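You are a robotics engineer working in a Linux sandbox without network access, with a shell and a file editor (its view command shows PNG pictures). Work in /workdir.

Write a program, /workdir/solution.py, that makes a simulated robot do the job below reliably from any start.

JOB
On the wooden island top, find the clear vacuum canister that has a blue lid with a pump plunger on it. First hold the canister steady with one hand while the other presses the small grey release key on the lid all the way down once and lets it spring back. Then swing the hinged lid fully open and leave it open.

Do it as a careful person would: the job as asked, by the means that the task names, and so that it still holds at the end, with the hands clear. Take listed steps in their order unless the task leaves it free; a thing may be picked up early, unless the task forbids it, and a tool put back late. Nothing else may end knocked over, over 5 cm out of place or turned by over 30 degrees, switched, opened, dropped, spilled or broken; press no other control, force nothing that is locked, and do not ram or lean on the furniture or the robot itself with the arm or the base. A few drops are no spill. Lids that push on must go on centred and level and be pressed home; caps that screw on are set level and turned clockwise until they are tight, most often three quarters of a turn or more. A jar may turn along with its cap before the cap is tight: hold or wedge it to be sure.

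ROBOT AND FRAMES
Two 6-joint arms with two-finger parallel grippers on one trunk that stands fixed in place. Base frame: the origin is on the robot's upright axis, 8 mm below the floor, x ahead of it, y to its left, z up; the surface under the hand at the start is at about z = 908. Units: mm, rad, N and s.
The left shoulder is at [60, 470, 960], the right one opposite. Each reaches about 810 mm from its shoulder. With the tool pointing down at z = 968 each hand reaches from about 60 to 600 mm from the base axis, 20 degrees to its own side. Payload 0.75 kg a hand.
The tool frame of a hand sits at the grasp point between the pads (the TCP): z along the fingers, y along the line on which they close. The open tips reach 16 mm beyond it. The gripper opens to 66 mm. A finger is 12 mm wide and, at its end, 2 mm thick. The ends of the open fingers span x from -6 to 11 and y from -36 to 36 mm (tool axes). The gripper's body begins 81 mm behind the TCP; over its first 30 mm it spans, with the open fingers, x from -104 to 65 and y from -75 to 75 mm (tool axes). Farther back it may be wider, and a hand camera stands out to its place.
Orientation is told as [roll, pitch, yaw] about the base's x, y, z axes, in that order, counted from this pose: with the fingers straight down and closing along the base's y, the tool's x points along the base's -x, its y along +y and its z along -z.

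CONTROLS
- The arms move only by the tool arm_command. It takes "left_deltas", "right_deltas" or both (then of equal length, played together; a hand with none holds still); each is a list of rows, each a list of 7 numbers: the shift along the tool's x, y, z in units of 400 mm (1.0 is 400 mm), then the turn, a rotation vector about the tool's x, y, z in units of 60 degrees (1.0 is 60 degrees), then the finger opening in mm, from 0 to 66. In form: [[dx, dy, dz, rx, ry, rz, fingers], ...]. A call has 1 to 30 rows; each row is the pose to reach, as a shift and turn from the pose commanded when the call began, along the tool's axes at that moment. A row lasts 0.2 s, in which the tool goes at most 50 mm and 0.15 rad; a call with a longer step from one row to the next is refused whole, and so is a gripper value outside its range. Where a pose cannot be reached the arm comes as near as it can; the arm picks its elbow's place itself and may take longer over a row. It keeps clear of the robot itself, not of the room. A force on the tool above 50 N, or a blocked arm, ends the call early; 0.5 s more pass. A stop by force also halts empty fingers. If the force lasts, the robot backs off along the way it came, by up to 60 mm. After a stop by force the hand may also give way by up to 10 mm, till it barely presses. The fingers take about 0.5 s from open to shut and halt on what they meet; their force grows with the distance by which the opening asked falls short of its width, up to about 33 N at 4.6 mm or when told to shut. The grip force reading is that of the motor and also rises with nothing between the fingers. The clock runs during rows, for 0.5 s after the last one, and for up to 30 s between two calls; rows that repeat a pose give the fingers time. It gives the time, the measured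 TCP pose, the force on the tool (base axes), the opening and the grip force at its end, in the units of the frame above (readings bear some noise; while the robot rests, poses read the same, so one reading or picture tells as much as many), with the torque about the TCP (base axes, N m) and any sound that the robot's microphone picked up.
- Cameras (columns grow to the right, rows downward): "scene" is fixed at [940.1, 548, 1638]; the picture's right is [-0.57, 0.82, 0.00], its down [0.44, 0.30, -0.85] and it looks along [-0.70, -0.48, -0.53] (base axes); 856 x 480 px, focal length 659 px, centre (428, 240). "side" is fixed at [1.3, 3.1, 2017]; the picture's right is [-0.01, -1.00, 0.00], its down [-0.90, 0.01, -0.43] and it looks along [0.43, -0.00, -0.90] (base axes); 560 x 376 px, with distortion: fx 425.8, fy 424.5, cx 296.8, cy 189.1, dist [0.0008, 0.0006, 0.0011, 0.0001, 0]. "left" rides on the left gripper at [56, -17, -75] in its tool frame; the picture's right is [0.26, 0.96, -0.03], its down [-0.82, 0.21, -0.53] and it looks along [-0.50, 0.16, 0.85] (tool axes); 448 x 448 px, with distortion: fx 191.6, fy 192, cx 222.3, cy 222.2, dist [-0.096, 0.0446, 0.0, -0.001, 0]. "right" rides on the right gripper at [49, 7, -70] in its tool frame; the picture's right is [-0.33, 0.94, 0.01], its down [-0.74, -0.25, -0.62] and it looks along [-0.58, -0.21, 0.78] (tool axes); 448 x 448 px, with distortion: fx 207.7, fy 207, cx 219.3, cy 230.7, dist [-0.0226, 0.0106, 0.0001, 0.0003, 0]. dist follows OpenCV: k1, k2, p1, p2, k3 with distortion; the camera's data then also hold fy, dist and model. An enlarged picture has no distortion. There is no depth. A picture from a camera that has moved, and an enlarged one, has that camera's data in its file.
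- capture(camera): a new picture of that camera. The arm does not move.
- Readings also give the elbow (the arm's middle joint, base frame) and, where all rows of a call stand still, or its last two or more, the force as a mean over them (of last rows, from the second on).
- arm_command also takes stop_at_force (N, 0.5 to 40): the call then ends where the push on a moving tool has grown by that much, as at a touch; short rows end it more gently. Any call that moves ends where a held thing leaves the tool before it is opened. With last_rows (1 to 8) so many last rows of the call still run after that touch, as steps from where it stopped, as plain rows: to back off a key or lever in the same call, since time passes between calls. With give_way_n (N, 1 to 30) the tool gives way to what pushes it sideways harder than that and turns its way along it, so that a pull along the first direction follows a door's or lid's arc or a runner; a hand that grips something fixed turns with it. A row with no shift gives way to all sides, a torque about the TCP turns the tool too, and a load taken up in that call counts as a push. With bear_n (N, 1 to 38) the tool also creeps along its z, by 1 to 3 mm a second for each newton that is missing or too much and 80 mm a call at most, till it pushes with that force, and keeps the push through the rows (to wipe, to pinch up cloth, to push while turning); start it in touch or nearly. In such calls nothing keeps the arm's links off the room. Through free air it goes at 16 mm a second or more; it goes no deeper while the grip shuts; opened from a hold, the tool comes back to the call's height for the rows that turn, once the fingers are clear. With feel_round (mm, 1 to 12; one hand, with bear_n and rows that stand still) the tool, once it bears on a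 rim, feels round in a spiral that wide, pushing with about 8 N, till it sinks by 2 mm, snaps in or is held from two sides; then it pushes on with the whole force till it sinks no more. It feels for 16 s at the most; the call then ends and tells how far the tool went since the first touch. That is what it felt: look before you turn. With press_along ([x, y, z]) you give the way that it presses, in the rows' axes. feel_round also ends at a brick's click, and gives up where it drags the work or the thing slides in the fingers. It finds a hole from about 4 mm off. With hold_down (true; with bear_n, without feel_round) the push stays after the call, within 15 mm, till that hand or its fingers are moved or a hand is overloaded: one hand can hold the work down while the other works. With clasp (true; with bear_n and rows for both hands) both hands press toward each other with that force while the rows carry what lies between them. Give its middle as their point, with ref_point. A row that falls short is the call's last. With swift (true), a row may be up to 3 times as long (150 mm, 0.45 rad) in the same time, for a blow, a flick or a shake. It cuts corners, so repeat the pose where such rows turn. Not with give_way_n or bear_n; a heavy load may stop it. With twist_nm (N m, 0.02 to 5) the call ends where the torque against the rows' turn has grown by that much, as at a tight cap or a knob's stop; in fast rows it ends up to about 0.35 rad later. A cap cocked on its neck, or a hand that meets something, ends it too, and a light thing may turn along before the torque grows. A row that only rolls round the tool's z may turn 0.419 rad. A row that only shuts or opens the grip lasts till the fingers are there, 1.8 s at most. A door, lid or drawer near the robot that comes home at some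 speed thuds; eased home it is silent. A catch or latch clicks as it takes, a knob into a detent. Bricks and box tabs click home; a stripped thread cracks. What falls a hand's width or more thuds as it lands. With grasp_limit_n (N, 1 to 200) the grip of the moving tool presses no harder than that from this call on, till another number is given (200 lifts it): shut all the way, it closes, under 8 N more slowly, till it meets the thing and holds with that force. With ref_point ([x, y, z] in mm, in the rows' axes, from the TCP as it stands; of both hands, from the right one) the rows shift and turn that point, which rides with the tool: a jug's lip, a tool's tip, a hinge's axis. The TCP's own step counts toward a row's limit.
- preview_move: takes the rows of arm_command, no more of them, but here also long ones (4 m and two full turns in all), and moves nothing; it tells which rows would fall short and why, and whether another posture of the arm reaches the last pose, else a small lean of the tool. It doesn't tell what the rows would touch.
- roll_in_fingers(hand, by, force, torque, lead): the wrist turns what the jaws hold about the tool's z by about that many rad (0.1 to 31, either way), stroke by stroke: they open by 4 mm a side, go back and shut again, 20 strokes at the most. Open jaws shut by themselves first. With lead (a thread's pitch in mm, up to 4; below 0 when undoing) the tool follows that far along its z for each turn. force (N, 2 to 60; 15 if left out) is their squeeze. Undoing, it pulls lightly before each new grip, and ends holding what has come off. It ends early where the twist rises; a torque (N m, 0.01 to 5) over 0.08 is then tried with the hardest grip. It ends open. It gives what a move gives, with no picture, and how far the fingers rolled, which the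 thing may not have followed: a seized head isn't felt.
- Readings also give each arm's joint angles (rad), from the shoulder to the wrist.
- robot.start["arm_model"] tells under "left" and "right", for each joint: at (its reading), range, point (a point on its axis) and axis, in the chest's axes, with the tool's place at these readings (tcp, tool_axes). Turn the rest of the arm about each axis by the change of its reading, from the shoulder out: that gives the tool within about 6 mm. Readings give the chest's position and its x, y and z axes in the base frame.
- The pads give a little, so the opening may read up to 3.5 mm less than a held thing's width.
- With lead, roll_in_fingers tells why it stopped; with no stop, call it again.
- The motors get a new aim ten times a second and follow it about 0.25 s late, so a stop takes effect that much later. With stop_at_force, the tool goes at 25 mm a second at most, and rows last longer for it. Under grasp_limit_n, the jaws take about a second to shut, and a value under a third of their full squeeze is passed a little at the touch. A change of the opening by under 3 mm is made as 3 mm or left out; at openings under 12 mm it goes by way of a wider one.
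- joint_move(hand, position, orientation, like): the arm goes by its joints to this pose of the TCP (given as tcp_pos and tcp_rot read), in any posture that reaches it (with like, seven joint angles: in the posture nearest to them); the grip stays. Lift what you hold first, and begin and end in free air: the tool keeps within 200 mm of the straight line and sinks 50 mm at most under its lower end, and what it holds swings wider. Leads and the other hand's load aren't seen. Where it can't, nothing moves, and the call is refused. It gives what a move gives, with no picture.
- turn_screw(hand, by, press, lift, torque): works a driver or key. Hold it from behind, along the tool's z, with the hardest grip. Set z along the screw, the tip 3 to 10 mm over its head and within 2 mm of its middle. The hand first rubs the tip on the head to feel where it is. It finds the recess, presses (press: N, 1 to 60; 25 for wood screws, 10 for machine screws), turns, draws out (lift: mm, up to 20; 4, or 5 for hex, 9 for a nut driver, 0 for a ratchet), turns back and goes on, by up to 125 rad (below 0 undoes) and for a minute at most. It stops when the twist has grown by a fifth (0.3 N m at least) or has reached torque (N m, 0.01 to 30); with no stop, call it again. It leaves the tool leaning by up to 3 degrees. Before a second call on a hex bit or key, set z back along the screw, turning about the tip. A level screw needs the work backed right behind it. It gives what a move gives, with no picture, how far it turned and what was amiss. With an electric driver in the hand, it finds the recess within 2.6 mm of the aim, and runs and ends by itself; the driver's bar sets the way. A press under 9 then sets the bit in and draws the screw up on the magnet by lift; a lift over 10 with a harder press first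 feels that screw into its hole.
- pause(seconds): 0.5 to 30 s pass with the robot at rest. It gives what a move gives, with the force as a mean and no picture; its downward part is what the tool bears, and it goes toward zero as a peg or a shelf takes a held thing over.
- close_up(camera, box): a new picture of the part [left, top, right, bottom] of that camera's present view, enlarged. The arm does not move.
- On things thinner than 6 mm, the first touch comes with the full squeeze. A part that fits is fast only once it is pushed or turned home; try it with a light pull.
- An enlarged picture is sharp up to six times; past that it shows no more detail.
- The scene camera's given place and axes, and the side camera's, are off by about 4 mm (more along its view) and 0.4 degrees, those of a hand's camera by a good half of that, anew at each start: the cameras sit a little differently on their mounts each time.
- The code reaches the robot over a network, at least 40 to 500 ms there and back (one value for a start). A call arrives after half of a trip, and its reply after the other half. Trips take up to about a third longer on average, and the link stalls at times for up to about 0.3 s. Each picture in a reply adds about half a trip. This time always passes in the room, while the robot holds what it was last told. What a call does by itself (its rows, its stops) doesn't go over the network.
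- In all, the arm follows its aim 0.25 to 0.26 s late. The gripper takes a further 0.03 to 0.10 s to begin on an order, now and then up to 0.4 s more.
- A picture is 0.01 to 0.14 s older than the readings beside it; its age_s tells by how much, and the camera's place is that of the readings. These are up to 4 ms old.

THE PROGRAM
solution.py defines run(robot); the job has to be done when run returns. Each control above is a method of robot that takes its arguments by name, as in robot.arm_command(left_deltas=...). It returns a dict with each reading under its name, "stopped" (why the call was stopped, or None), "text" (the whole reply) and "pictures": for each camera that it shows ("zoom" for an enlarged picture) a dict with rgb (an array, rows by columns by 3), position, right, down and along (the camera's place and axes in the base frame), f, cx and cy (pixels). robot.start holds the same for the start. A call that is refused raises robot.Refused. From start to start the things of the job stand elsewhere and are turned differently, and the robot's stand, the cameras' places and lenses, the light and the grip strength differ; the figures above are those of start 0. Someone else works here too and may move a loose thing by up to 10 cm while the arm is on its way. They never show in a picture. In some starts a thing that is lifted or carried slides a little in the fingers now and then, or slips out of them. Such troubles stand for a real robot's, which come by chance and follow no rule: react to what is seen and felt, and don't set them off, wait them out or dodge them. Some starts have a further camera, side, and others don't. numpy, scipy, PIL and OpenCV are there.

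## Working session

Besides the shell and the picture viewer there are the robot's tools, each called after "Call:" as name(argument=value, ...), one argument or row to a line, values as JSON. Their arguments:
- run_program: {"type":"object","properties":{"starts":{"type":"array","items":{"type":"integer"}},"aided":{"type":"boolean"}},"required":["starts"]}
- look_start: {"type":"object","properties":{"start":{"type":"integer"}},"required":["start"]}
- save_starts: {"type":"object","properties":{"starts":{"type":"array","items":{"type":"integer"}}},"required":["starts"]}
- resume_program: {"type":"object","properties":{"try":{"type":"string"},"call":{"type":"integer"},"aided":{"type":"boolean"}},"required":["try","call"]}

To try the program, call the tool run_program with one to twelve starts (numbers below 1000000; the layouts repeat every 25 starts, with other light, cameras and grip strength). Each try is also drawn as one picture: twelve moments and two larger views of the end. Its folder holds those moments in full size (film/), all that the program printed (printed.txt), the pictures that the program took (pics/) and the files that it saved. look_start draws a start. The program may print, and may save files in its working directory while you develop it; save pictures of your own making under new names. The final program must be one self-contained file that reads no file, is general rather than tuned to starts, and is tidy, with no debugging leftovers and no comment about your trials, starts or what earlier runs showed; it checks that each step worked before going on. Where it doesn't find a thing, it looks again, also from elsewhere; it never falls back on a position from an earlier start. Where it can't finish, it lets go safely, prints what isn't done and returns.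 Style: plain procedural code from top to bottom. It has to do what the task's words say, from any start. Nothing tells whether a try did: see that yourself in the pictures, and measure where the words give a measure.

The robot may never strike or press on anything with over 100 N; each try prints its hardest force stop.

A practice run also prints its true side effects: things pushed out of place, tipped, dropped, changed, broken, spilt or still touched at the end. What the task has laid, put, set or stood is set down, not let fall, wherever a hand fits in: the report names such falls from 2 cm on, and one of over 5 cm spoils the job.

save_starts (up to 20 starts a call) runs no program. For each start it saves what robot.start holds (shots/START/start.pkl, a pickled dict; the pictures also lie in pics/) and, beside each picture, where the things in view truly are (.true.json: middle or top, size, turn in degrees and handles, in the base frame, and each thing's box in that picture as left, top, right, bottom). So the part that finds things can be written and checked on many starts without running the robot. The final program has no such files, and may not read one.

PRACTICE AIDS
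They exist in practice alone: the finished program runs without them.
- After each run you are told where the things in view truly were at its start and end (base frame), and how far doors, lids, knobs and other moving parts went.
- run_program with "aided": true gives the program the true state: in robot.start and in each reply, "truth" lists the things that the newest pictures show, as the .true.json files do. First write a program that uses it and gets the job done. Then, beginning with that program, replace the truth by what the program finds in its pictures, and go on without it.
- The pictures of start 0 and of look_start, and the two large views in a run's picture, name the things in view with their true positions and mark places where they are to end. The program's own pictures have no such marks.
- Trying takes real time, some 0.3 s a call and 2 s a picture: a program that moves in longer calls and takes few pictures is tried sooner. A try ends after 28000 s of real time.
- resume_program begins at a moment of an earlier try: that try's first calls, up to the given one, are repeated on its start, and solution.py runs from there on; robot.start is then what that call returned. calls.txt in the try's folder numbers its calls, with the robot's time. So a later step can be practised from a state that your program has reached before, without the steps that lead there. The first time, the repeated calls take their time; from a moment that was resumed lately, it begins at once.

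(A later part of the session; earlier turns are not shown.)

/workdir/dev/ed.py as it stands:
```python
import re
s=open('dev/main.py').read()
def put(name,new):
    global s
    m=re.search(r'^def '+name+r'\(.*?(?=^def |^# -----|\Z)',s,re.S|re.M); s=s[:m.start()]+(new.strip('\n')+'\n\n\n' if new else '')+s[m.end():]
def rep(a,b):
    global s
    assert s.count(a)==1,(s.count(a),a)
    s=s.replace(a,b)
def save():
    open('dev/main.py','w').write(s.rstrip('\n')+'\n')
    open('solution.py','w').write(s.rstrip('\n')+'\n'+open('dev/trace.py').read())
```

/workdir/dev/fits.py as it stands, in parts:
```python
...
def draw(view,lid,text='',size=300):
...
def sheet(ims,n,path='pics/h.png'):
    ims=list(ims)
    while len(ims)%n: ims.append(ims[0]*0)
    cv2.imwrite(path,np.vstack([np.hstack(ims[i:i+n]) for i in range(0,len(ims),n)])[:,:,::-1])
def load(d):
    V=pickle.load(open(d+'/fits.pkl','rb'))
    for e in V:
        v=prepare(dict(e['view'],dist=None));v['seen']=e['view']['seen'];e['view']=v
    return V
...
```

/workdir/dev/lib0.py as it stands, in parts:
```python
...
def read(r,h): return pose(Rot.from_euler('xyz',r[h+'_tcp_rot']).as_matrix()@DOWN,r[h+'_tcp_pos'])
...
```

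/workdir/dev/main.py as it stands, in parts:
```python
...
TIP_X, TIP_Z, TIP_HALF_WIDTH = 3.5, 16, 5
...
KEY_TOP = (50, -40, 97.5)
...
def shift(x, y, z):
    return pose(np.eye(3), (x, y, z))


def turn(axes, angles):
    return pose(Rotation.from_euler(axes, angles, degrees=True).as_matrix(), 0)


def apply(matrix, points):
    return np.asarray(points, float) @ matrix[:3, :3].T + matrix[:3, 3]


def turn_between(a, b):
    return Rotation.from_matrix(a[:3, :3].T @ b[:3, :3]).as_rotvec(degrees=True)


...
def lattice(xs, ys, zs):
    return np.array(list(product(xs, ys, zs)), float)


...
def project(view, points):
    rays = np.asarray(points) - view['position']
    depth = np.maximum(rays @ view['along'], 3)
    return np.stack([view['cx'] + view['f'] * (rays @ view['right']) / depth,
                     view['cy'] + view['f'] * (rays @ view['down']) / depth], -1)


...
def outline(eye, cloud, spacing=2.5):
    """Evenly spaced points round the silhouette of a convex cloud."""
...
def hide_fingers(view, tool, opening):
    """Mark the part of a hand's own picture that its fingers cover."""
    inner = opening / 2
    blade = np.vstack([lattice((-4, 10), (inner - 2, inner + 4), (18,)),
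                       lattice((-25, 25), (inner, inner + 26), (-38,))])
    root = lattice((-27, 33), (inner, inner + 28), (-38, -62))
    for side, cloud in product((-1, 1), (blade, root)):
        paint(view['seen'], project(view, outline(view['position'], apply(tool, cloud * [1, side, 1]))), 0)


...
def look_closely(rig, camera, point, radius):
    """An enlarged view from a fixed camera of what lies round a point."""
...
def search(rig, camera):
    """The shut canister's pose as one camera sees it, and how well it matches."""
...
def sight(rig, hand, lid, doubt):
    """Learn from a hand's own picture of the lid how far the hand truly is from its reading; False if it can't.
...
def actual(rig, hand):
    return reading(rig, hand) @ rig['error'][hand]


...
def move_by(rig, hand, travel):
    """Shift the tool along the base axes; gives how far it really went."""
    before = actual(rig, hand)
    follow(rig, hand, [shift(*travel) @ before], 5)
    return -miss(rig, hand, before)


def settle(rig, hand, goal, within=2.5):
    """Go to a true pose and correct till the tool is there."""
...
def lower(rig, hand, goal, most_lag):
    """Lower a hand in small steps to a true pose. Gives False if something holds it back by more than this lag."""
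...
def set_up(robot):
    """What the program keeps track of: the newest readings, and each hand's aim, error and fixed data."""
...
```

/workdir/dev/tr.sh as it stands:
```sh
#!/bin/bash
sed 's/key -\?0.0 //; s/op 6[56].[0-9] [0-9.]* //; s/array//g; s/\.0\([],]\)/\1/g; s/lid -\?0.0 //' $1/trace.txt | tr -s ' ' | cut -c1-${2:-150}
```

```bash
cd /workdir && dev/tr.sh runs/030_start93 150 | grep -n "" | awk -F: '$1>=1' | grep -E "##|sight|tap_li|set_li|lid [0-9]" | sed -n 8,90p | cut -c1-165
```

```text
62:## measure_lid [(([523.9, 204.8, 905.2]), 13.0), -0.28] [0.83, 0.98] ('true', -0, [528, 207, 935], 13, 0)
63:## plan_lift [4.03, 'left', (-45, 35, 60, 180, 0, 20)] [0.83, 0.98] ('true', -0, [528, 207, 935], 13, 0)
67: sight left 10 0.96 E [-0.3 10.7 -1.4] [ 1.1 4.1 -1.9]
70: sight left 11 0.79 E [-0.6 11.5 -1.1] [ 1.5 4. -2.2]
93:## weigh_lip 5.35 [0.96, 0.79] ('true', 0, [527, 210, 939], 12, 3)
94:128.7 l lower<set_li 2 [-44.2 -68.8 89. ] [-44. -31.5 143.5] F [-8 16 -9] [527, 207, 941] 13.0 6 
95:129.6 l lower<set_li 1 [-44.3 -69.1 89. ] [-44.1 -31.6 143.5] F [ 6 -9 0] [527, 206, 941] 13.0 6 
96:130.6 l lower<set_li 1 [-45.5 -69.9 86.9] [-44.8 -32.2 141.2] F [ 5 -7 0] [527, 206, 940] 13.0 5 
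97:131.5 l lower<set_li 1 [-45.5 -70.5 85.7] [-44.8 -32.7 139.9] F [ 3 -7 1] [527, 206, 940] 13.0 4 
98:132.6 l lower<set_li 1 [-46.4 -70.1 83. ] [-45.7 -32.3 137.2] F [ 0 0 -1] [526, 207, 939] 12.0 3 
99:133.5 l lower<set_li 1 [-46.5 -70.2 82.9] [-45.8 -32.2 137. ] F [ 3 -3 1] [526, 207, 939] 12.0 3 
100:134.4 l lower<set_li 1 [-46.7 -70.5 81. ] [-46.4 -32.3 135. ] F [ 2 -4 2] [526, 207, 938] 12.0 2 
101:135.4 l lower<set_li 1 [-47. -71.5 77.6] [-46.5 -33.3 131.6] F [ 2 -3 1] [526, 207, 936] 12.0 1 
102:136.3 l lower<set_li 1 [-47. -71.6 75.1] [-46.5 -33.4 129.1] F [ 0 -2 1] [527, 207, 935] 12.0 0 
103:137.2 l lower<set_li 1 [-46.9 -71.8 74.5] [-46.8 -33.6 127.7] F [ 2 -8 4] [527, 207, 935] 11.0 0 
104:138.2 l lower<set_li 1 [-47. -71.5 73.4] [-46.9 -33.1 126.5] F [ 3 -6 5] [527, 207, 935] 11.0 0 
105:139.1 l lower<set_li 1 [-46.9 -71.2 71.7] [-47. -32.8 124.7] F [ 2 -5 6] [527, 207, 935] 11.0 0 
106:140.1 l lower<set_li 1 [-46.9 -71.6 68.6] [-47. -33. 121.5] F [ 1 -3 5] [527, 207, 935] 11.0 0 
107:141.0 l lower<set_li 1 [-46.6 -72. 66. ] [-46.7 -33.4 118.9] F [ 1 -4 5] [527, 207, 935] 11.0 0 
108:142.0 l lower<set_li 1 [-46.7 -71.2 64.4] [-46.8 -32.7 117.3] F [ 1 -5 6] [527, 207, 935] 11.0 0 
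109:143.0 l lower<set_li 1 [-46.9 -71.9 60.5] [-47. -33.3 113.4] F [ 1 -5 5] [527, 207, 935] 11.0 0 
110:144.7 l set_li<swing_ 5 [-43.9 -94.5 60.3] [-44.4 -55.8 113.1] F [-11 24 0] [527, 207, 935] 11.0 0 
113:## measure_lid [(([522.1, 205. , 905.1]), 11.6), 0.05] [0.83, 0.97] ('true', -0, [527, 207, 935], 11, 0)
114:## plan_tap [3.13, (([-50. , -69.2, 111.8]), 152.4), 'right'] [0.83, 0.97] ('true', -0, [527, 207, 935], 11, 0)
118: sight right 14 0.92 E [-6.1 0.5 9.6] [-0.6 -0.5 -7. ]
125: sight right 15 0.93 E [-8.5 -0.6 10.5] [-0.2 -0.6 -7.1]
131:175.4 r settle<tap_li 3 [-46.1 -72.2 35.1] [-45.4 -44.5 94.5] F [-6 -6 5] [527, 207, 935] 11.0 0 
132:176.6 r tap_li 2 [-45.4 -72.3 35.9] [-44.9 -44.4 95.2] F [ 0 1 -1] [527, 207, 935] 11.0 0 
133:177.7 r tap_li 2 [-44.3 -68.7 76.5] [-43.8 -39.5 135.8] F [13 13 -2] [527, 207, 936] 12.0 1 
134:178.6 r lower<set_li 1 [-45.8 -69.8 74.7] [-45. -41.3 133.7] F [23 24 -5] [526, 206, 935] 11.0 0 
135:179.6 r lower<set_li 1 [-46.5 -69.8 74.8] [-46.1 -41.8 134. ] F [22 22 -3] [526, 206, 935] 11.0 0 
136:180.9 r lower<set_li 2 [-47.1 -71.1 68.6] [-46.6 -42.9 127.7] F [16 15 -3] [526, 206, 935] 11.0 0 
137:181.8 r lower<set_li 1 [-46.1 -71.1 70.9] [-46.1 -42.8 130. ] F [-6 -6 -3] [526, 206, 935] 11.0 0 
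138:182.9 r lower<set_li 1 [-45.8 -71.1 71.5] [-46. -43. 130.7] F [13 12 0] [526, 206, 935] 11.0 0 
139:184.1 r lower<set_li 1 [-45.6 -71.5 70.1] [-45.7 -43.5 129.3] F [11 12 1] [526, 206, 935] 11.0 0 
140:185.1 r lower<set_li 1 [-45.2 -71.6 68.9] [-45.3 -43.8 128.2] F [10 10 2] [526, 206, 935] 11.0 0 
141:186.2 r lower<set_li 1 [-45.4 -71.9 65.9] [-45.4 -44.2 125.2] F [8 6 1] [526, 206, 935] 11.0 0 
142:187.3 r lower<set_li 1 [-45.9 -72.1 63.1] [-46.1 -44.2 122.4] F [10 8 2] [526, 206, 935] 11.0 0 
143:189.2 r set_li<tap_li 6 [-46.6 -95.2 56.6] [-46.5 -67.3 115.9] F [18 19 -5] [526, 206, 935] 11.0 0 
146:## measure_lid [(([522. , 204.3, 904.3]), 11.6), -0.26] [0.81, 0.97] ('true', -0, [526, 206, 935], 11, 0)
147:## plan_tap [3.13, (([-50. , -69.2, 111.8]), 152.4), 'right'] [0.81, 0.97] ('true', -0, [526, 206, 935], 11, 0)
150: sight right 18 0.89 E [-5.6 1.2 8.7] [-0.7 -0.5 -7.1]
153: sight right 19 0.93 E [-8.2 -0.3 9.6] [-0.3 -0.5 -7.1]
157:213.1 r settle<tap_li 2 [-43.7 -69.9 38. ] [-43.7 -42.5 97.5] F [3 1 5] [526, 206, 935] 11.0 0 
158:214.2 r tap_li 2 [-43.7 -69.4 41.3] [-43.8 -41.6 100.6] F [-11 -11 0] [526, 206, 935] 11.0 0 
159:215.3 r tap_li 2 [-48.3 -70.6 66.4] [-48.3 -42.2 125.4] F [18 19 -3] [526, 204, 935] 11.0 0 
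160:216.3 r lower<set_li 1 [-45. -70. 74.7] [-46. -41.9 134.2] F [-12 -10 -4] [526, 204, 935] 11.0 0 
161:217.2 r lower<set_li 1 [-44.6 -69.9 74.8] [-45.4 -42.3 134.2] F [10 9 2] [526, 204, 935] 11.0 0 
162:218.2 r lower<set_li 1 [-44.5 -70.1 74.6] [-45.4 -42.4 134.3] F [-3 -4 2] [526, 204, 935] 11.0 0 
163:219.1 r lower<set_li 1 [-44.3 -70. 74.7] [-45.4 -42.4 134.5] F [-11 -12 2] [526, 205, 935] 11.0 0 
164:220.0 r lower<set_li 1 [-43.5 -69.4 73.2] [-44.6 -41.9 132.6] F [-15 -16 3] [526, 205, 935] 11.0 0 
165:220.9 r lower<set_li 1 [-42.5 -69.3 73.3] [-43.9 -41.9 132.7] F [-9 -8 4] [526, 205, 935] 11.0 0 
166:221.9 r lower<set_li 1 [-42. -69.2 69.8] [-43.2 -41.8 129.2] F [-12 -13 4] [526, 205, 935] 11.0 0 
167:222.8 r lower<set_li 1 [-40.7 -69.6 69.5] [-42.2 -42.5 129.1] F [-7 -7 3] [526, 205, 935] 11.0 0 
168:223.7 r lower<set_li 1 [-40.7 -69.3 65.6] [-42. -42. 125.1] F [ -9 -10 4] [526, 205, 935] 11.0 0 
169:225.9 r set_li<tap_li 7 [-43.5 -91.5 50. ] [-43.7 -63.8 109.4] F [18 19 -6] [526, 205, 935] 11.0 0 
172:## measure_lid [(([521.5, 202.8, 904.3]), 11.4), -0.27] [0.83, 0.98] ('true', -0, [526, 205, 935], 11, 0)
173:## plan_tap [3.13, (([-50. , -69.2, 111.8]), 152.4), 'right'] [0.83, 0.98] ('true', -0, [526, 205, 935], 11, 0)
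177: sight right 22 0.93 E [-5.8 0.6 9.5] [-0.5 -0.5 -7. ]
180: sight right 23 0.93 E [-8. -0.2 9.2] [-0.2 -0.5 -7.1]
184:250.8 r settle<tap_li 3 [-44.8 -71.6 38.2] [-44.8 -44.3 97.8] F [3 2 5] [526, 205, 935] 11.0 0 
185:251.9 r tap_li 2 [-44.8 -72.4 36.5] [-44.4 -44.6 95.8] F [-10 -9 -2] [526, 205, 935] 11.0 0 
186:253.8 r tap_li 2 [-46.8 -73.4 136.3] [-51.3 -50.8 194.6] F [11 8 23] op 62.6 0.0 lid 1.2 [525, 167, 961] 64.0 89 
187:255.1 r lower<set_li 2 [-42.4 -69.7 137.1] [-47.4 -47.2 195.9] F [-17 -18 17] op 63.2 0.1 lid 9.0 [528, 171, 961] 65.0 88 
188:256.1 r lower<set_li 1 [-42. -69.5 136.7] [-46.7 -47.5 195.5] F [ 5 2 24] op 62.9 0.1 lid 9.0 [529, 172, 961] 65.0 88 
189:257.0 r lower<set_li 1 [-41.8 -69.3 136.9] [-46.7 -47.6 195.8] F [ 2 -1 24] op 62.9 0.1 lid 9.0 [529, 172, 961] 65.0 88 
190:257.9 r lower<set_li 1 [-41.5 -68.9 137.1] [-46.6 -47.6 195.7] F [ 2 0 26] op 62.6 0.1 lid 8.1 [529, 172, 961] 65.0 88 
191:258.9 r lower<set_li 1 [-41.6 -68.2 137. ] [-46.8 -47.5 195. ] F [11 8 28] op 61.8 0.0 lid 3.1 [529, 173, 961] 64.0 89 
192:259.8 r lower<set_li 1 [-41.5 -68.1 137. ] [-46.7 -47.6 195.1] F [10 7 29] op 61.8 0.0 lid 2.6 [529, 173, 961] 64.0 89 
193:260.7 r lower<set_li 1 [-41.2 -67.9 137.3] [-46.5 -47.6 195.1] F [ 9 7 29] op 61.5 0.0 lid 2.6 [530, 173, 961] 64.0 89 
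194:261.7 r lower<set_li 1 [-41. -67.7 137.4] [-46.5 -47.6 195.3] F [ 9 6 30] op 61.5 0.0 lid 2.6 [530, 174, 961] 64.0 89 
195:262.6 r lower<set_li 1 [-40.8 -67.5 137.4] [-46.5 -47.7 195.4] F [ 7 4 31] op 61.5 0.1 lid 2.6 [530, 174, 961] 64.0 89 
196:263.6 r lower<set_li 1 [-40.5 -67.3 137.5] [-46.3 -48. 195. ] F [13 11 33] op 60.9 0.0 lid 2.6 [530, 174, 961] 64.0 89 
197:264.5 r lower<set_li 1 [-40.4 -67.2 137.7] [-46.3 -48. 195.3] F [12 9 33] op 60.9 0.1 lid 2.6 [531, 174, 961] 64.0 89 
198:266.4 r rise<clear_ 6 [-41. -67.5 137. ] [-46.8 -45.6 196. ] F [-17 -16 16] op 63.2 0.0 lid 2.6 [529, 174, 961] 65.0 89 
199:268.1 r rise<clear_ 5 [-40.2 -67.1 135.9] [-44.6 -43.7 195.2] F [-14 -16 11] op 63.8 0.0 lid 2.6 [530, 175, 961] 65.0 89 
200:269.9 r rise<clear_ 5 [-39.5 -66.2 135.4] [-43.2 -41.6 194.5] F [-14 -14 6] op 64.1 0.0 lid 2.6 [530, 176, 961] 65.0 89 
201:271.6 r rise<clear_ 5 [-38.6 -65.6 134.3] [-40.7 -39.1 193.9] F [-20 -20 -2] lid 2.6 [531, 176, 961] 65.0 89 
202:273.4 r rise<clear_ 5 [-38.1 -65.1 146.1] [-39.9 -37.9 205.6] F [-21 -21 -5] lid 2.6 [531, 176, 961] 65.0 89 
203:275.4 r clear_ 6 [ -68.5 -114.3 201.3] [-69.6 -86.4 260.6] F [18 20 4] lid 2.6 [530, 175, 961] 65.0 89 
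204:281.0 r swing_<clear_ 24 [-367.6 -650.7 235.8] [-353.7 -586.7 238.7] F [12 0 8] lid 2.6 [530, 175, 961] 65.0 89 
205:## measure_lid None [0.12, 0.05] ('true', 2.6, [530, 175, 961], 65, 89)
206:## spot None [0.19, 0.29] ('true', 2.6, [530, 175, 961], 65, 89)
```

```bash
cd /workdir && dev/tr.sh runs/030_start43 140 | grep -n "" | grep -E " l |sight left" | sed -n 1,62p | sed 's/\[529, 207, 935\] 13.0 0//; s/op 0.0 2[0-9.]*//'
```

```text
20:39.5 l swing_<come_n 24 [ 99.3 8.9 169.5] [ 35.1 20.2 180. ] F [-28 3 -8]  
21:40.5 l settle<come_n 1 [ 97.6 4.6 168.7] [ 33.5 16.1 179.6] F [24 -1 7]  
22: sight left 6 0.95 E [-10.3 1.6 26.2] [-1.3 3.3 -2.8]
23:43.7 l settle<come_n 9 [ 50.5 -42.4 124.1] F [-7 2 1]   
24:44.7 l settle<come_n 1 [ 50.6 -43. 120.9] F [-8 2 2]   
25: sight left 7 0 E [-12. 0.2 25.5] [-1.3 3.3 -2.8]
26:46.3 l settle<come_n 1 [ 50.2 -42.9 120.9] F [0 0 3]   
27:47.5 l lower<touch_ 1 [ 49.2 -42.4 116.4] F [4 0 4]   
28:48.5 l lower<touch_ 1 [ 50.1 -43. 113.3] F [-27 5 -4]   
29:49.5 l lower<touch_ 1 [ 50.3 -43.3 112.8] F [ 6 -1 7]   
30:50.5 l lower<touch_ 1 [ 50.1 -42.5 108.4] F [12 -2 5]   
31:51.5 l lower<touch_ 1 [ 50.9 -43. 106.2] F [-1 -1 4]   
32:52.5 l lower<touch_ 1 [ 50.1 -42.9 99.9] F [22 -4 2]   
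33:53.6 l lower<touch_ 1 [ 50.4 -42.7 98.8] F [13 -3 6]   
34:54.5 l lower<touch_ 1 [ 50.7 -43. 96.4] F [ 0 -1 4]  key 2.2  {'heard': 'click'}
35:55.5 l lower<touch_ 1 [ 50.4 -43. 96.3] F [11 -2 6]  key 2.2  
36:56.6 l lower<touch_ 1 [ 51.9 -41.3 93.1] F [24 -5 11]   {'heard': 'click'}
37:58.6 l clear_ 6 [ 65.6 11.8 154.8] F [-1 0 -9]   
38:64.1 l swing_<clear_ 23 [-250.6 86.8 304.2] F [ 10 -12 15]   
62:114.5 l swing_<come_n 24 [ 95.8 3.2 181.1] [ 31.6 15.3 190.1] F [-1 0 4]  
63:115.6 l settle<come_n 1 [ 96.1 5.5 172.2] [ 32. 16.6 183. ] F [13 -2 6]  
64: sight left 12 0.93 E [-10.1 1.4 26.1] [-1.4 3.3 -2.8]
65:118.7 l settle<come_n 9 [ 52.6 -40.9 117.6] F [0 0 5]   
66:119.8 l settle<come_n 1 [ 50.5 -43.4 114.6] F [23 -3 3]   
67:120.8 l settle<come_n 1 [ 49.4 -43.6 116.3] F [-9 1 -7]   
68:121.8 l settle<come_n 1 [ 50.5 -43.9 118.1] F [-5 1 -7]   
69: sight left 13 0 E [-11.7 0. 25.5] [-1.4 3.3 -2.8]
70:123.5 l settle<come_n 1 [ 49.9 -42.7 116.2] F [32 -7 2]   
71:124.5 l settle<come_n 1 [ 50.2 -42.2 124.7] F [-8 0 -8]   
72:125.6 l settle<come_n 1 [ 51.6 -41.6 118.9] F [19 -3 3]   
73:126.6 l lower<touch_ 1 [ 50.5 -42.8 115.6] F [26 -4 3]   
74:127.5 l lower<touch_ 1 [ 49.8 -43. 112. ] F [26 -6 2]   
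75:128.8 l lower<touch_ 2 [ 50. -43. 107.9] F [17 -3 4]   
76:129.7 l lower<touch_ 1 [ 49.6 -42.9 105.4] F [ 1 -2 0]   
77:130.8 l lower<touch_ 1 [ 50.2 -42.4 105.6] F [-3 0 0]   
78:131.8 l lower<touch_ 1 [ 50.1 -42.4 104.8] F [12 -3 4]   
79:132.8 l lower<touch_ 1 [ 50. -42.6 103.5] F [10 -3 5]   
80:133.8 l lower<touch_ 1 [ 50.5 -42.3 103.1] F [ 6 -1 5]   
81:134.8 l lower<touch_ 1 [ 50.3 -42. 101. ] F [ 7 -1 5]   
82:135.8 l lower<touch_ 1 [ 50. -42. 98.6] F [ 7 -1 6]   
83:136.8 l lower<touch_ 1 [ 50.4 -42.6 97.1] F [ 9 -2 7]  key 1.2  
84:137.8 l lower<touch_ 1 [ 50.5 -42.1 95.8] F [10 -2 7]  key 1.9  {'heard': 'click'}
85:138.8 l lower<touch_ 1 [ 50.6 -41.8 94.7] F [ 7 -2 8]  key 1.4  
86:139.8 l bear_d<press_ 1 [ 50.7 -41.5 93.1] F [ 8 -1 9]  key 2.9  {'heard': 'click'}
87:140.8 l bear_d<press_ 1 [ 51.7 -42. 92.9] F [18 -3 12]   
88:141.8 l bear_d<press_ 1 [ 51.7 -42.8 92.6] F [17 -3 15]   
89:142.8 l bear_d<press_ 1 [ 52.2 -43.1 92.6] F [17 -2 16]   
90:144.8 l rise<clear_ 6 [ 51.2 -39.5 94.9] F [-18 3 -4]   
91:146.4 l rise<clear_ 4 [ 51.2 -39.6 107.8] F [-11 2 -6]   
92:148.4 l clear_ 6 [ 65.3 12.6 179.6] F [-18 0 -8]   
93:153.8 l swing_<clear_ 23 [-248.5 87. 303.8] F [ 7 -7 5]   
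100:170.4 l swing_<come_n 14 [-105.9 -101.4 142.6] [-105.7 -62.9 196.2] F [-12 25 -6]  
101:171.3 l settle<come_n 1 [-100.2 -98.5 137.4] [-100.2 -60.8 191.5] F [ 1 -5 6]  
102: sight left 16 0.92 E [-0.2 9.3 5. ] [ 0.8 4.2 -1.7]
103:173.8 l settle<come_n 6 [-43.1 -99.4 98.9] [-43.1 -61.7 153.1] F [-14 23 -2]  
104: sight left 17 0.83 E [0.4 9.6 4.6] [ 0.5 4.7 -2.1]
105:176.2 l settle<come_n 1 [ -43.8 -100.7 94.5] [-43.7 -63.2 148.8] F [ 11 -20 2]  
106:177.2 l settle<come_n 1 [ -45.1 -101.4 94.3] [-45.1 -64. 148.7] F [ 2 -2 -5]  
107:178.2 l settle<come_n 1 [ -45.4 -101.6 95.4] [-45.1 -64. 149.6] F [ 15 -29 0]  
108:179.1 l settle<come_n 1 [ -45. -101.5 100. ] [-45. -63.6 154. ] F [ 0 1 -8]  
109:180.8 l settle<reach_ 4 [-46.2 -95.9 66.7] [-46.1 -57.4 120.4] F [ 5 -12 4]  
110:181.9 l settle<reach_ 2 [-44.6 -77.7 53.3] [-44.7 -40.2 107.6] F [ 12 -23 -4]  
```

```bash
cd /workdir && grep -E " (24[0-9]|25[0-4])\.[0-9] s" runs/030_start93/calls.txt; grep -E " (13[4-9]|14[0-3])\.[0-9] s" runs/030_start43/calls.txt; grep -h "tap_li 2" -B1 runs/02[0-6]_start*/trace.txt runs/030*/trace.txt | awk '{ if ($3=="tap_li" && p!="") printf "%.1f ", $1-p; p=($3=="tap_li"||$3=="settle<tap_li")?$1:"" }'; cp dev/main.py solution.py && cat > dev/pre.py <<'E'


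def resume(robot):
    np.set_printoptions(suppress=True, precision=1, linewidth=200)
    for c in ('scene', 'side', 'left', 'right'): robot.start['pictures'].update(robot.capture(camera=c)['pictures'])
    robot.start.setdefault('arm_model', {'left': {'point': [0, [60, 470, 0]]}, 'right': {'point': [0, [60, -470, 0]]}})
    return set_up(robot)
def truth(rig): return {x['name']: x for x in rig['now'].get('truth') or []}
E
cat dev/pre.py >> solution.py; cat >> solution.py <<'E'
def run(robot):
    rig = resume(robot)
    rig['opening']['left'] = 0
    ims = []
    for k in range(9):
        T = truth(rig)
        key = np.array(T['vacuum release key']['centre'], float)
        if k % 2 == 0 and k:
            ims.append(np.vstack([cv2.resize(look_closely(rig, c, key, 35)['rgb'], (360, 240)) for c in ('scene', 'side')]))
        print(k, rig['now']['left_tcp_pos'], rig['now']['left_ft_force'], T['vacuum release key'].get('now'))
        move_by(rig, 'left', (0, 0, -3))
    cv2.imwrite('seq.png', np.hstack(ims)[:, :, ::-1])
E
```

```text
176 240.1 s arm_command
177 241.1 s arm_command
178 242.0 s arm_command
179 242.2 s capture
180 244.9 s arm_command
181 246.1 s arm_command
182 246.3 s capture
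183 247.4 s arm_command
184 248.3 s arm_command
185 249.5 s arm_command
186 250.8 s arm_command
187 251.9 s arm_command
188 253.8 s arm_command
84 134.8 s arm_command
85 135.8 s arm_command
86 136.8 s arm_command
87 137.8 s arm_command
88 138.8 s arm_command
89 139.8 s arm_command
90 140.8 s arm_command
91 141.8 s arm_command
92 142.8 s arm_command
1.0 1.1 1.4 1.1 1.3 1.2 1.2 1.3 1.3 1.2 1.0 1.0 1.0 1.0 0.9 1.1 1.0 1.0 0.9 1.0 1.0 0.9 1.0 1.0 0.9 1.0 0.9 1.0 0.9 1.0 1.0 0.9 0.9 0.9 1.2 1.3 1.3 1.3 1.1 1.0 1.2 1.4 1.4 1.2 1.2 1.2 1.0 1.0 0.9 1.0 1.2 0.9 1.0 1.5 1.4 1.2 1.2 1.2 1.2 1.4 1.1 1.2 1.3 1.5 1.2 1.1 1.1 1.1 1.1 1.9 
```

Call:
resume_program(
  try="030_start43",
  call=85,
  aided=true,
)

```text
start 43: the program ran to its end; ended at 150 s after 21 calls; force stops 0; side effects: vacuum box is still touched; vacuum box lid is still touched; vacuum box lid was not taken as far as it goes; picture: runs/031_start43/film.png
truly, at the start (base frame, mm): vacuum canister middle [529.0, 207.0, 935.0], turned 13.0 degrees; vacuum release key middle [586.0, 179.0, 990.0], slid to -0.0 (shut 0.0, open 3.0); vacuum canister lid middle [530.0, 201.0, 983.0], turned to -0.0 degrees (shut 0.0, open 100.0); vacuum pump plunger middle [529.0, 207.0, 1082.0], slid to -0.0 (shut 0.0, open 40.0)
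truly, at the end (base frame, mm): vacuum canister middle [529.0, 207.0, 935.0], turned 13.0 degrees; vacuum release key middle [586.0, 179.0, 990.0], slid to -0.0 (shut 0.0, open 3.0); vacuum canister lid middle [530.0, 201.0, 983.0], turned to -0.0 degrees (shut 0.0, open 100.0); vacuum pump plunger middle [529.0, 207.0, 1082.0], slid to -0.0 (shut 0.0, open 40.0); whey protein pouch middle [819.0, 309.0, 998.0], turned 176.0 degrees; berry collagen pouch middle [860.0, 221.0, 998.0], turned -179.0 degrees; peach electrolytes pouch middle [862.0, 147.0, 994.0], turned 179.0 degrees; vanilla protein pouch middle [888.0, 85.0, 1001.0], turned 179.0 degrees; daily greens pouch middle [891.0, 19.0, 999.0], turned 179.0 degrees; cocoa protein pouch middle [904.0, -54.0, 1000.0], turned 179.0 degrees; powder scoop middle [729.0, -198.0, 903.0], turned -78.0 degrees; toy car key ring middle [948.0, 353.0, 909.0], turned -21.0 degrees; deodorant cap middle [1010.0, 289.0, 989.0], turned -68.0 degrees; deodorant stick middle [1010.0, 289.0, 945.0], turned -68.0 degrees
truly, parts that move: vacuum release key slides from 0 (shut) to 3 (open) mm: -0 at the start, -0 to 2.8 on the way, -0 at the end; vacuum canister lid turns from 0 (shut) to 100 (open) degrees: -0 at the start, -0 to -0 on the way, -0 at the end; vacuum pump plunger slides from 0 (shut) to 40 (open) mm: -0 at the start, -0 to -0 on the way, -0 at the end; island left drawer slides from 0 (shut) to 300 (open) mm: 0 at the start, 0 to 0 on the way, 0 at the end
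0 [591.4, 187.9, 990.7] [8.1, -1.8, 6.4] -0.0
1 [592.1, 187.5, 987.9] [5.3, -0.8, 8.5] 2.0
2 [592.2, 187.8, 985.4] [1.2, 0.4, 8.3] 2.5
3 [592.5, 187.8, 984.9] [6.8, -1.5, 10.2] 2.7
4 [593.4, 188.4, 984.7] [5.6, -1.3, 10.7] -0.0
5 [593.6, 187.2, 984.3] [14.6, -3.4, 14.1] -0.0
6 [594.0, 187.0, 984.2] [12.9, -1.7, 16.0] -0.0
7 [594.2, 186.4, 983.9] [16.6, -3.2, 17.3] -0.0
8 [594.2, 186.0, 983.7] [20.5, -3.3, 20.9] -0.0
```

View /workdir/runs/031_start43/seq.png

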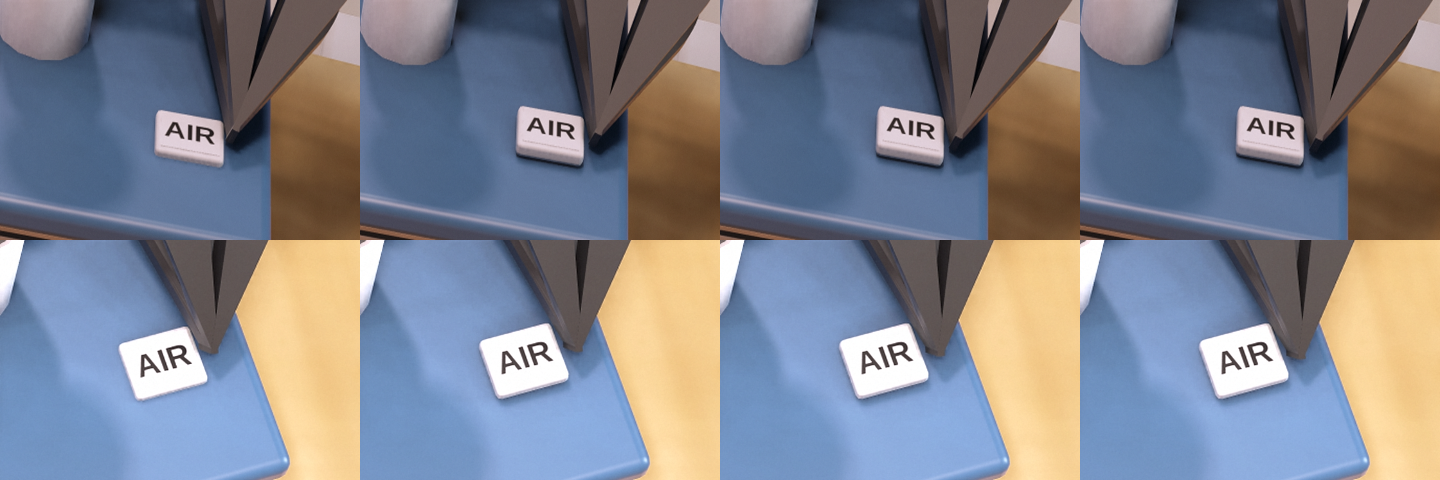

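```bash
cd /workdir && cat dev/fits.py; grep -h "sight left" runs/030_start68/trace.txt runs/030_start93/trace.txt | head -12
```

```text
import sys,pickle
exec(open('dev/main.py').read())
def draw(view,lid,text='',size=300):
    im=view['rgb'].copy();im[view['seen']==0]=im[view['seen']==0]//4*3+np.uint8([40,40,0])
    _,pts,nor=expect(view,lid)
    if len(pts):
        px=project(view,apply(lid,pts));off,cl=border_offsets(view,view['tint'],6,px,nor,4)
        for p,o,c in zip(px,off,cl): cv2.circle(im,tuple(map(int,p*8)),8,(0,255,0) if c and abs(o)<1.5 else (255,0,0),-1,cv2.LINE_AA,3)
    h,w=im.shape[:2]
    if w>h: im=im[:,(w-h)//2:(w+h)//2]
    im=cv2.resize(im,(size,size),interpolation=cv2.INTER_AREA)
    cv2.putText(im,text,(5,size-8),0,.5,(255,255,255),1,cv2.LINE_AA)
    return im
def sheet(ims,n,path='pics/h.png'):
    ims=list(ims)
    while len(ims)%n: ims.append(ims[0]*0)
    cv2.imwrite(path,np.vstack([np.hstack(ims[i:i+n]) for i in range(0,len(ims),n)])[:,:,::-1])
def load(d):
    V=pickle.load(open(d+'/fits.pkl','rb'))
    for e in V:
        v=prepare(dict(e['view'],dist=None));v['seen']=e['view']['seen'];e['view']=v
    return V
if __name__=='__main__':
    sheet([draw(e['view'],e['lid'],f"{d.split('start')[1]}.{i} {e['score']:.2f}") for d in sys.argv[1:] for i,e in enumerate(load(d))],6)
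  sight left 6 0.88 E [-4.6  0.4 28.7] [-1.5  3.1 -2.4]
  sight left 7 0.86 E [-1.7  1.8 32.1] [ 0.6  2.9 -3.3]
  sight left 10 0.9 E [ 4.4  6.6 12.3] [ 1.9  3.8 -3. ]
  sight left 11 0.8 E [ 4.4  7.1 12.5] [ 1.8  3.8 -3.5]
  sight left 26 0.93 E [3.6 6.  5.2] [ 1.7  3.4 -1.4]
  sight left 27 0.76 E [5.1 7.  4.5] [ 1.2  4.  -1.9]
  sight left 6 0.9 E [-6.6  6.5 20.9] [-1.1  3.4 -2.7]
  sight left 7 1.0 E [-3.3  6.5 21.2] [-0.3  3.6 -3.7]
  sight left 10 0.96 E [-0.3 10.7 -1.4] [ 1.1  4.1 -1.9]
  sight left 11 0.79 E [-0.6 11.5 -1.1] [ 1.5  4.  -2.2]
```

```bash
cd /workdir && python3 - <<'E'
__name__='x'
exec(open('dev/fits.py').read())
A=load('runs/030_start43');B=load('runs/030_start93');C=load('runs/030_start68')
sheet([draw(e['view'],e['lid'],f"{e['score']:.2f}",448) for e in (A[12],A[13],B[7])],3)
E
```

```text
(no output)
```

View /workdir/pics/h.png

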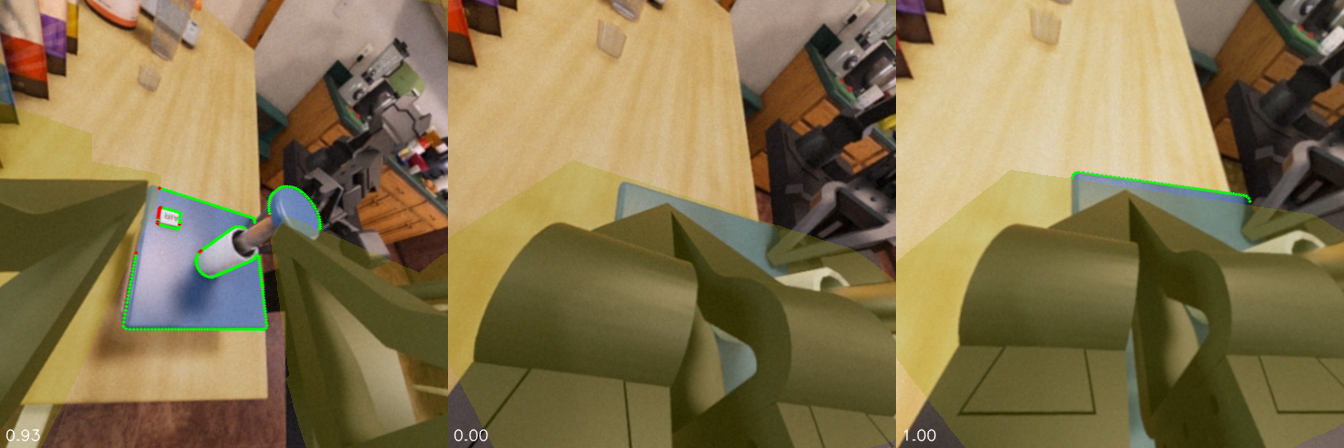

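```bash
cd /workdir && cat > dev/t11.py <<'E'
__name__='x'
exec(open('dev/fits.py').read())
import re
np.set_printoptions(suppress=True,precision=1,linewidth=200)
def clouds(opening):
    inner=opening/2
    blade = np.vstack([lattice((-4, 10), (inner - 2, inner + 4), (18,)),
                       lattice((-25, 25), (inner, inner + 26), (-42,))])
    root = lattice((-27, 28), (inner, inner + 27), (-44, -62))
    return blade,root
ims=[]
for d in ['030_start43','030_start93','030_start68','030_start58','030_start73','030_start71','026_start13','026_start18','026_start20','025_start5','025_start12','025_start14']:
    V=load('runs/'+d);k=int([l for l in open(f'runs/{d}/trace.txt') if 'sight' in l[:9]][3].split()[2])
    e=V[k];v=e['view'];tool=e['centre'];im=v['rgb'].copy()
    print(d,apply(inv(tool),v['position']))
    for side,c in product((-1,1),clouds(0)):
        cv2.polylines(im,[np.int32(np.clip(project(v,outline(v['position'],apply(tool,c*[1,side,1]))),-3000,3000))],True,(255,0,0),1)
    ims.append(cv2.resize(im[100:400],(358,240),interpolation=cv2.INTER_AREA))
sheet(ims,4)
E
python3 dev/t11.py
```

```text
030_start43 [ 44.  -17.5 -69. ]
030_start93 [ 46.5 -14.  -71.1]
030_start68 [ 56.6 -12.8 -72.8]
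030_start58 [ 52.6 -13.8 -71. ]
030_start73 [ 47.2 -18.1 -73.6]
030_start71 [ 44.5  14.8 -71.5]
026_start13 [ 51.3  13.7 -73.3]
026_start18 [ 53.  -17.2 -73.8]
026_start20 [ 54.5   7.7 -72.7]
025_start5 [ 52.   12.6 -71.7]
025_start12 [ 47.7   8.4 -72.7]
025_start14 [ 47.4 -16.7 -70.1]
```

View /workdir/pics/h.png

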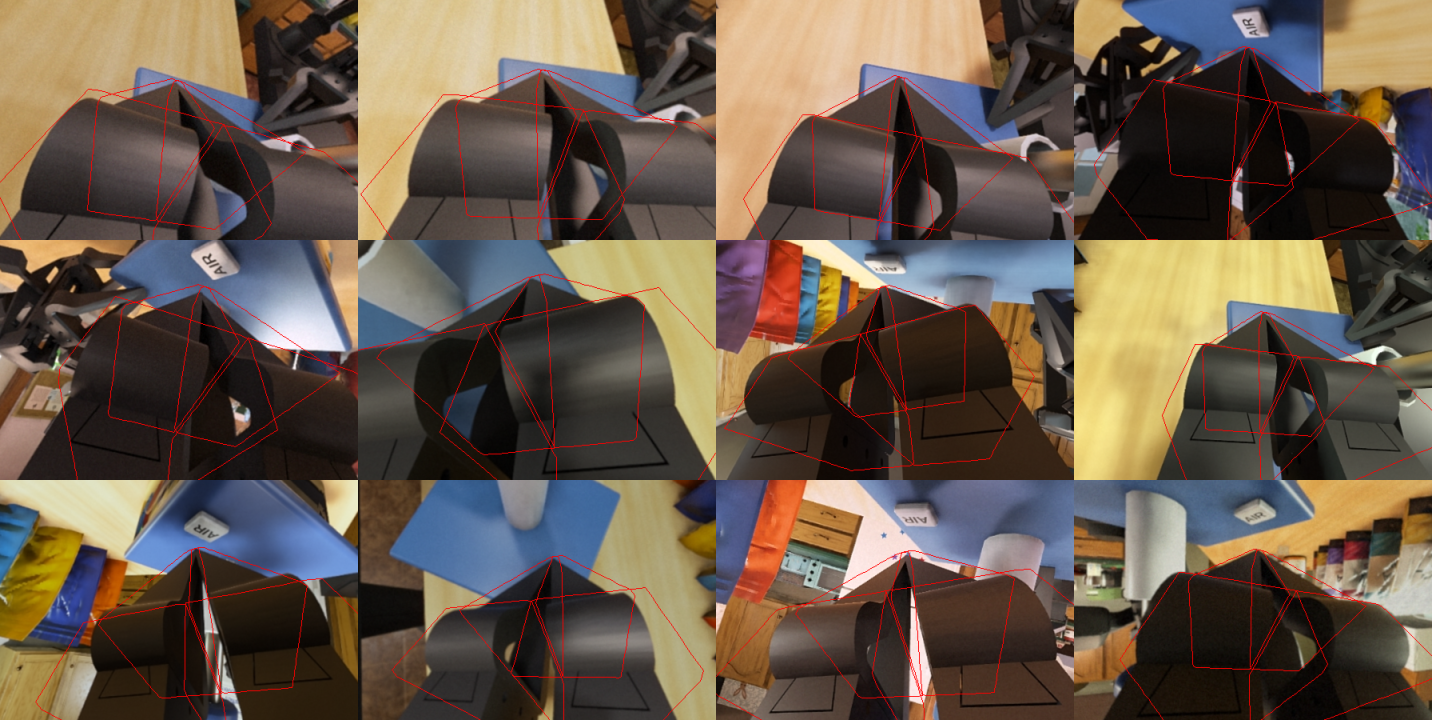

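```bash
cd /workdir && python3 - <<'E'
exec(open('dev/ed.py').read())
rep("lattice((-25, 25), (inner, inner + 26), (-38,))])","lattice((-25, 25), (inner, inner + 26), (-42,))])")
rep("root = lattice((-27, 33), (inner, inner + 28), (-38, -62))","root = lattice((-27, 28), (inner, inner + 27), (-44, -62))")
save()
E
cat > dev/t12.py <<'E'
__name__='x'
exec(open('dev/fits.py').read())
np.set_printoptions(suppress=True,precision=1,linewidth=200)
ims=[]
for d,n in [('030_start43',3),('030_start43',7),('030_start93',3),('030_start68',3),('026_start18',3),('030_start71',3),('025_start12',3),('026_start13',3)]:
    V=load('runs/'+d);k=int([l for l in open(f'runs/{d}/trace.txt') if 'sight' in l[:9]][n].split()[2])
    e0,e=V[k-1],V[k];v=e['view'];tool=e['centre']
    v['seen'][:]=1;hide_fingers(v,tool,0)
    lid=e0['lid']   # take the first sight's lid as the world
    rig={'error':{'h':np.eye(4)}}
    look=lambda r,h:v;reading=lambda r,h:tool
    # recover the world lid pose from the trace
    import re
    m=[l for l in open(f'runs/{d}/trace.txt') if 'measure_lid' in l][n//4]
    p=re.search(r'array\(\[(.*?)\]\), (\S+?)\)',m);lid=shift(*map(float,p.group(1).split(',')))@turn('z',float(p.group(2)))
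    E0=rig['error']['h']=inv(e0['centre'])@lid@inv(e0['lid'])@e0['centre']
    ok=sight(rig,'h',lid,6);E1=rig['error']['h']
    tip=lambda E:apply(inv(lid)@tool@E,(TIP_X,0,TIP_Z))
    print(d,ok,tip(E0),tip(E1),turn_between(E0,E1))
    ims.append(draw(v,tool@inv(tool@E1)@lid,d,350))
sheet(ims,4)
E
python3 dev/t12.py
```

```text
030_start43 True [ 50.5 -43.  120.9] [ 56.4 -42.1 121.8] [ 0.6  0.2 -1.3]
030_start43 True [ 50.5 -43.9 118.1] [ 56.1 -43.3 118.8] [ 0.7  0.3 -1.2]
030_start93 True [ 49.5 -41.8 118.4] [ 54.5 -41.3 118.7] [ 0.7  0.6 -1. ]
030_start68 True [ 50.6 -44.4 120.3] [ 55.2 -44.3 120.9] [ 1.3  0.6 -0.9]
026_start18 True [ 49.6 -42.6 118.9] [ 54.4 -41.3 122.3] [ 1.5 -0.7 -0.7]
030_start71 True [ 51.2 -36.1 120.7] [ 50.6 -37.5 117.8] [0.2 0.8 0.2]
025_start12 True [ 49.4 -38.7 119.5] [ 47.6 -37.1 123.1] [-0.1  1.  -0. ]
026_start13 True [ 49.1 -35.9 116.7] [ 47.4 -36.6 114. ] [ 0.4 -0.1  0.3]
```

View /workdir/pics/h.png

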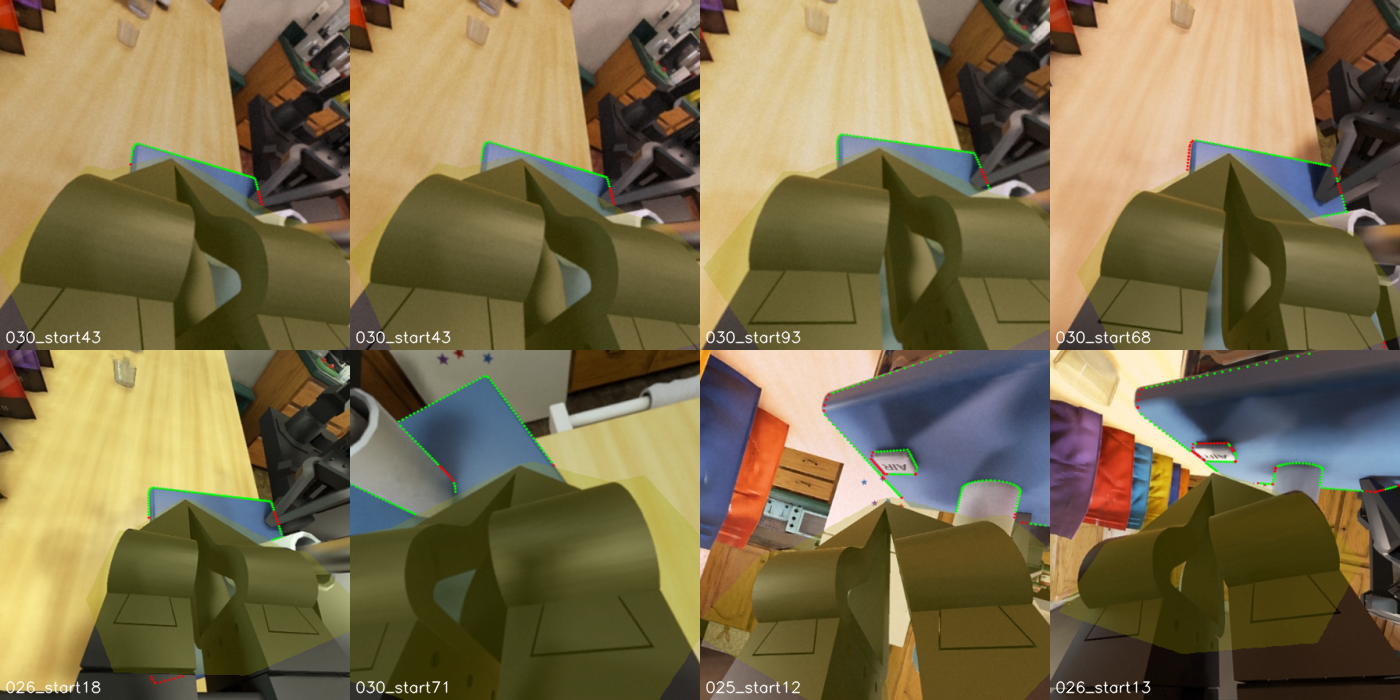

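```bash
cd /workdir && grep -E "measure_lid" runs/030_start43/trace.txt | head -2 | cut -c1-100; grep -E " (11[4-9]|12[0-3])\.[0-9] s" runs/030_start43/calls.txt; cp dev/main.py solution.py; cat dev/pre.py >> solution.py; cat >> solution.py <<'E'
def run(robot):
    rig = resume(robot)
    lid = shift(521.2, 202.3, 912.2) @ turn('z', 13)
    tip = lambda: apply(inv(lid) @ actual(rig, 'left'), (TIP_X - 5, 0, TIP_Z))
    print(sight(rig, 'left', lid, 27), tip())
    rig['opening']['left'] = 0
    press = lid @ shift(*KEY_TOP) @ turn('ZYZ', (-105, 120, 170)) @ shift(1.5, 0, -TIP_Z)
    settle(rig, 'left', shift(0, 0, 18) @ press)
    ims = []
    for k in range(6):
        a = tip(); ok = sight(rig, 'left', lid, 6)
        T = truth(rig)
        print(k, ok, a, tip(), rig['now']['left_ft_force'], np.degrees(rig['now']['left_joint angles']), T.get('vacuum release key', {}).get('now'))
        if k in (1, 3, 4, 5):
            ims.append(np.vstack([cv2.resize(look_closely(rig, c, np.array([586, 179, 1000.]), 40)['rgb'], (360, 240)) for c in ('scene', 'side')] + [cv2.resize(look(rig, 'left')['rgb'][150:270, 140:320], (360, 240))]))
        if k == 0: settle(rig, 'left', shift(0, 0, 18) @ press)
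        else: lower(rig, 'left', shift(0, 0, 18 - 5 * k) @ press, 7)
    cv2.imwrite('seq.png', np.hstack(ims)[:, :, ::-1])
E
```

```text
## measure_lid [(array([521.3, 202.5, 912.2]), 13.1), -0.55] [0.82, 0.98] 
## measure_lid [(array([521.1, 202.3, 912.3]), 13.0), -0.49] [0.81, 0.98] ('true', -0.0, [529.0, 207
65 114.5 s arm_command
66 115.6 s arm_command
67 115.9 s capture
68 118.7 s arm_command
69 119.8 s arm_command
70 120.8 s arm_command
71 121.8 s arm_command
72 122.1 s capture
73 123.5 s arm_command
```

Call:
resume_program(
  try="030_start43",
  call=66,
  aided=true,
)

```text
start 43: the program ran to its end; ended at 147 s after 43 calls; force stops 0; side effects: vacuum box is still touched; vacuum box lid is still touched; vacuum box release is still touched; vacuum box lid was not taken as far as it goes; picture: runs/032_start43/film.png
truly, at the start (base frame, mm): vacuum canister middle [529.0, 207.0, 935.0], turned 13.0 degrees; vacuum release key middle [586.0, 179.0, 990.0], slid to -0.0 (shut 0.0, open 3.0); vacuum canister lid middle [530.0, 201.0, 983.0], turned to -0.0 degrees (shut 0.0, open 100.0); vacuum pump plunger middle [529.0, 207.0, 1082.0], slid to -0.0 (shut 0.0, open 40.0)
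truly, at the end (base frame, mm): vacuum canister middle [529.0, 207.0, 935.0], turned 13.0 degrees; vacuum release key middle [586.0, 179.0, 987.0], slid to 3.0 (shut 0.0, open 3.0); vacuum canister lid middle [530.0, 201.0, 983.0], turned to -0.0 degrees (shut 0.0, open 100.0); vacuum pump plunger middle [529.0, 207.0, 1082.0], slid to -0.0 (shut 0.0, open 40.0); whey protein pouch middle [819.0, 309.0, 998.0], turned 176.0 degrees; berry collagen pouch middle [860.0, 221.0, 998.0], turned -179.0 degrees; peach electrolytes pouch middle [862.0, 147.0, 994.0], turned 179.0 degrees; vanilla protein pouch middle [888.0, 85.0, 1001.0], turned 179.0 degrees; daily greens pouch middle [891.0, 19.0, 999.0], turned 179.0 degrees; cocoa protein pouch middle [904.0, -54.0, 1000.0], turned 179.0 degrees; powder scoop middle [729.0, -198.0, 903.0], turned -78.0 degrees; toy car key ring middle [948.0, 353.0, 909.0], turned -21.0 degrees; deodorant cap middle [1010.0, 289.0, 989.0], turned -68.0 degrees; deodorant stick middle [1010.0, 289.0, 945.0], turned -68.0 degrees
truly, parts that move: vacuum release key slides from 0 (shut) to 3 (open) mm: -0 at the start, -0 to 3 on the way, 3 at the end; vacuum canister lid turns from 0 (shut) to 100 (open) degrees: -0 at the start, -0 to -0 on the way, -0 at the end; vacuum pump plunger slides from 0 (shut) to 40 (open) mm: -0 at the start, -0 to -0 on the way, -0 at the end; island left drawer slides from 0 (shut) to 300 (open) mm: 0 at the start, 0 to 0 on the way, 0 at the end
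True [ 53.8  16.7 200.6]
0 True [ 49.5 -40.1 113.9] [ 55.1 -39.4 114.6] [-10.8, 1.1, -6.9] [12.3 42.7  0.  51.  56.5 78.6 99.5] -0.0
1 True [ 48.9 -41.1 113.7] [ 49.1 -41.3 113.7] [2.8, -0.8, -8.2] [12.7 42.1  0.  52.3 56.8 78.7 98.2] -0.0
2 True [ 49.4 -40.7 109.2] [ 49.9 -40.9 109.2] [21.1, -4.6, 2.0] [12.6 42.1  0.  53.3 56.8 77.9 97.1] -0.0
3 True [ 49.9 -39.6 103.6] [ 50.3 -39.5 103.8] [19.6, -3.9, 2.9] [12.5 42.1  0.  54.3 56.9 77.4 96. ] -0.0
4 True [ 50.5 -39.8 100.1] [ 50.9 -40.  100.1] [11.5, -2.7, 4.8] [12.5 42.1  0.  55.1 57.2 76.9 94.9] -0.0
5 True [ 49.9 -40.3  93.2] [ 50.4 -41.1  93.4] [18.6, -3.7, 5.2] [12.5 42.1  0.  56.7 58.2 75.9 93.2] 2.2
```

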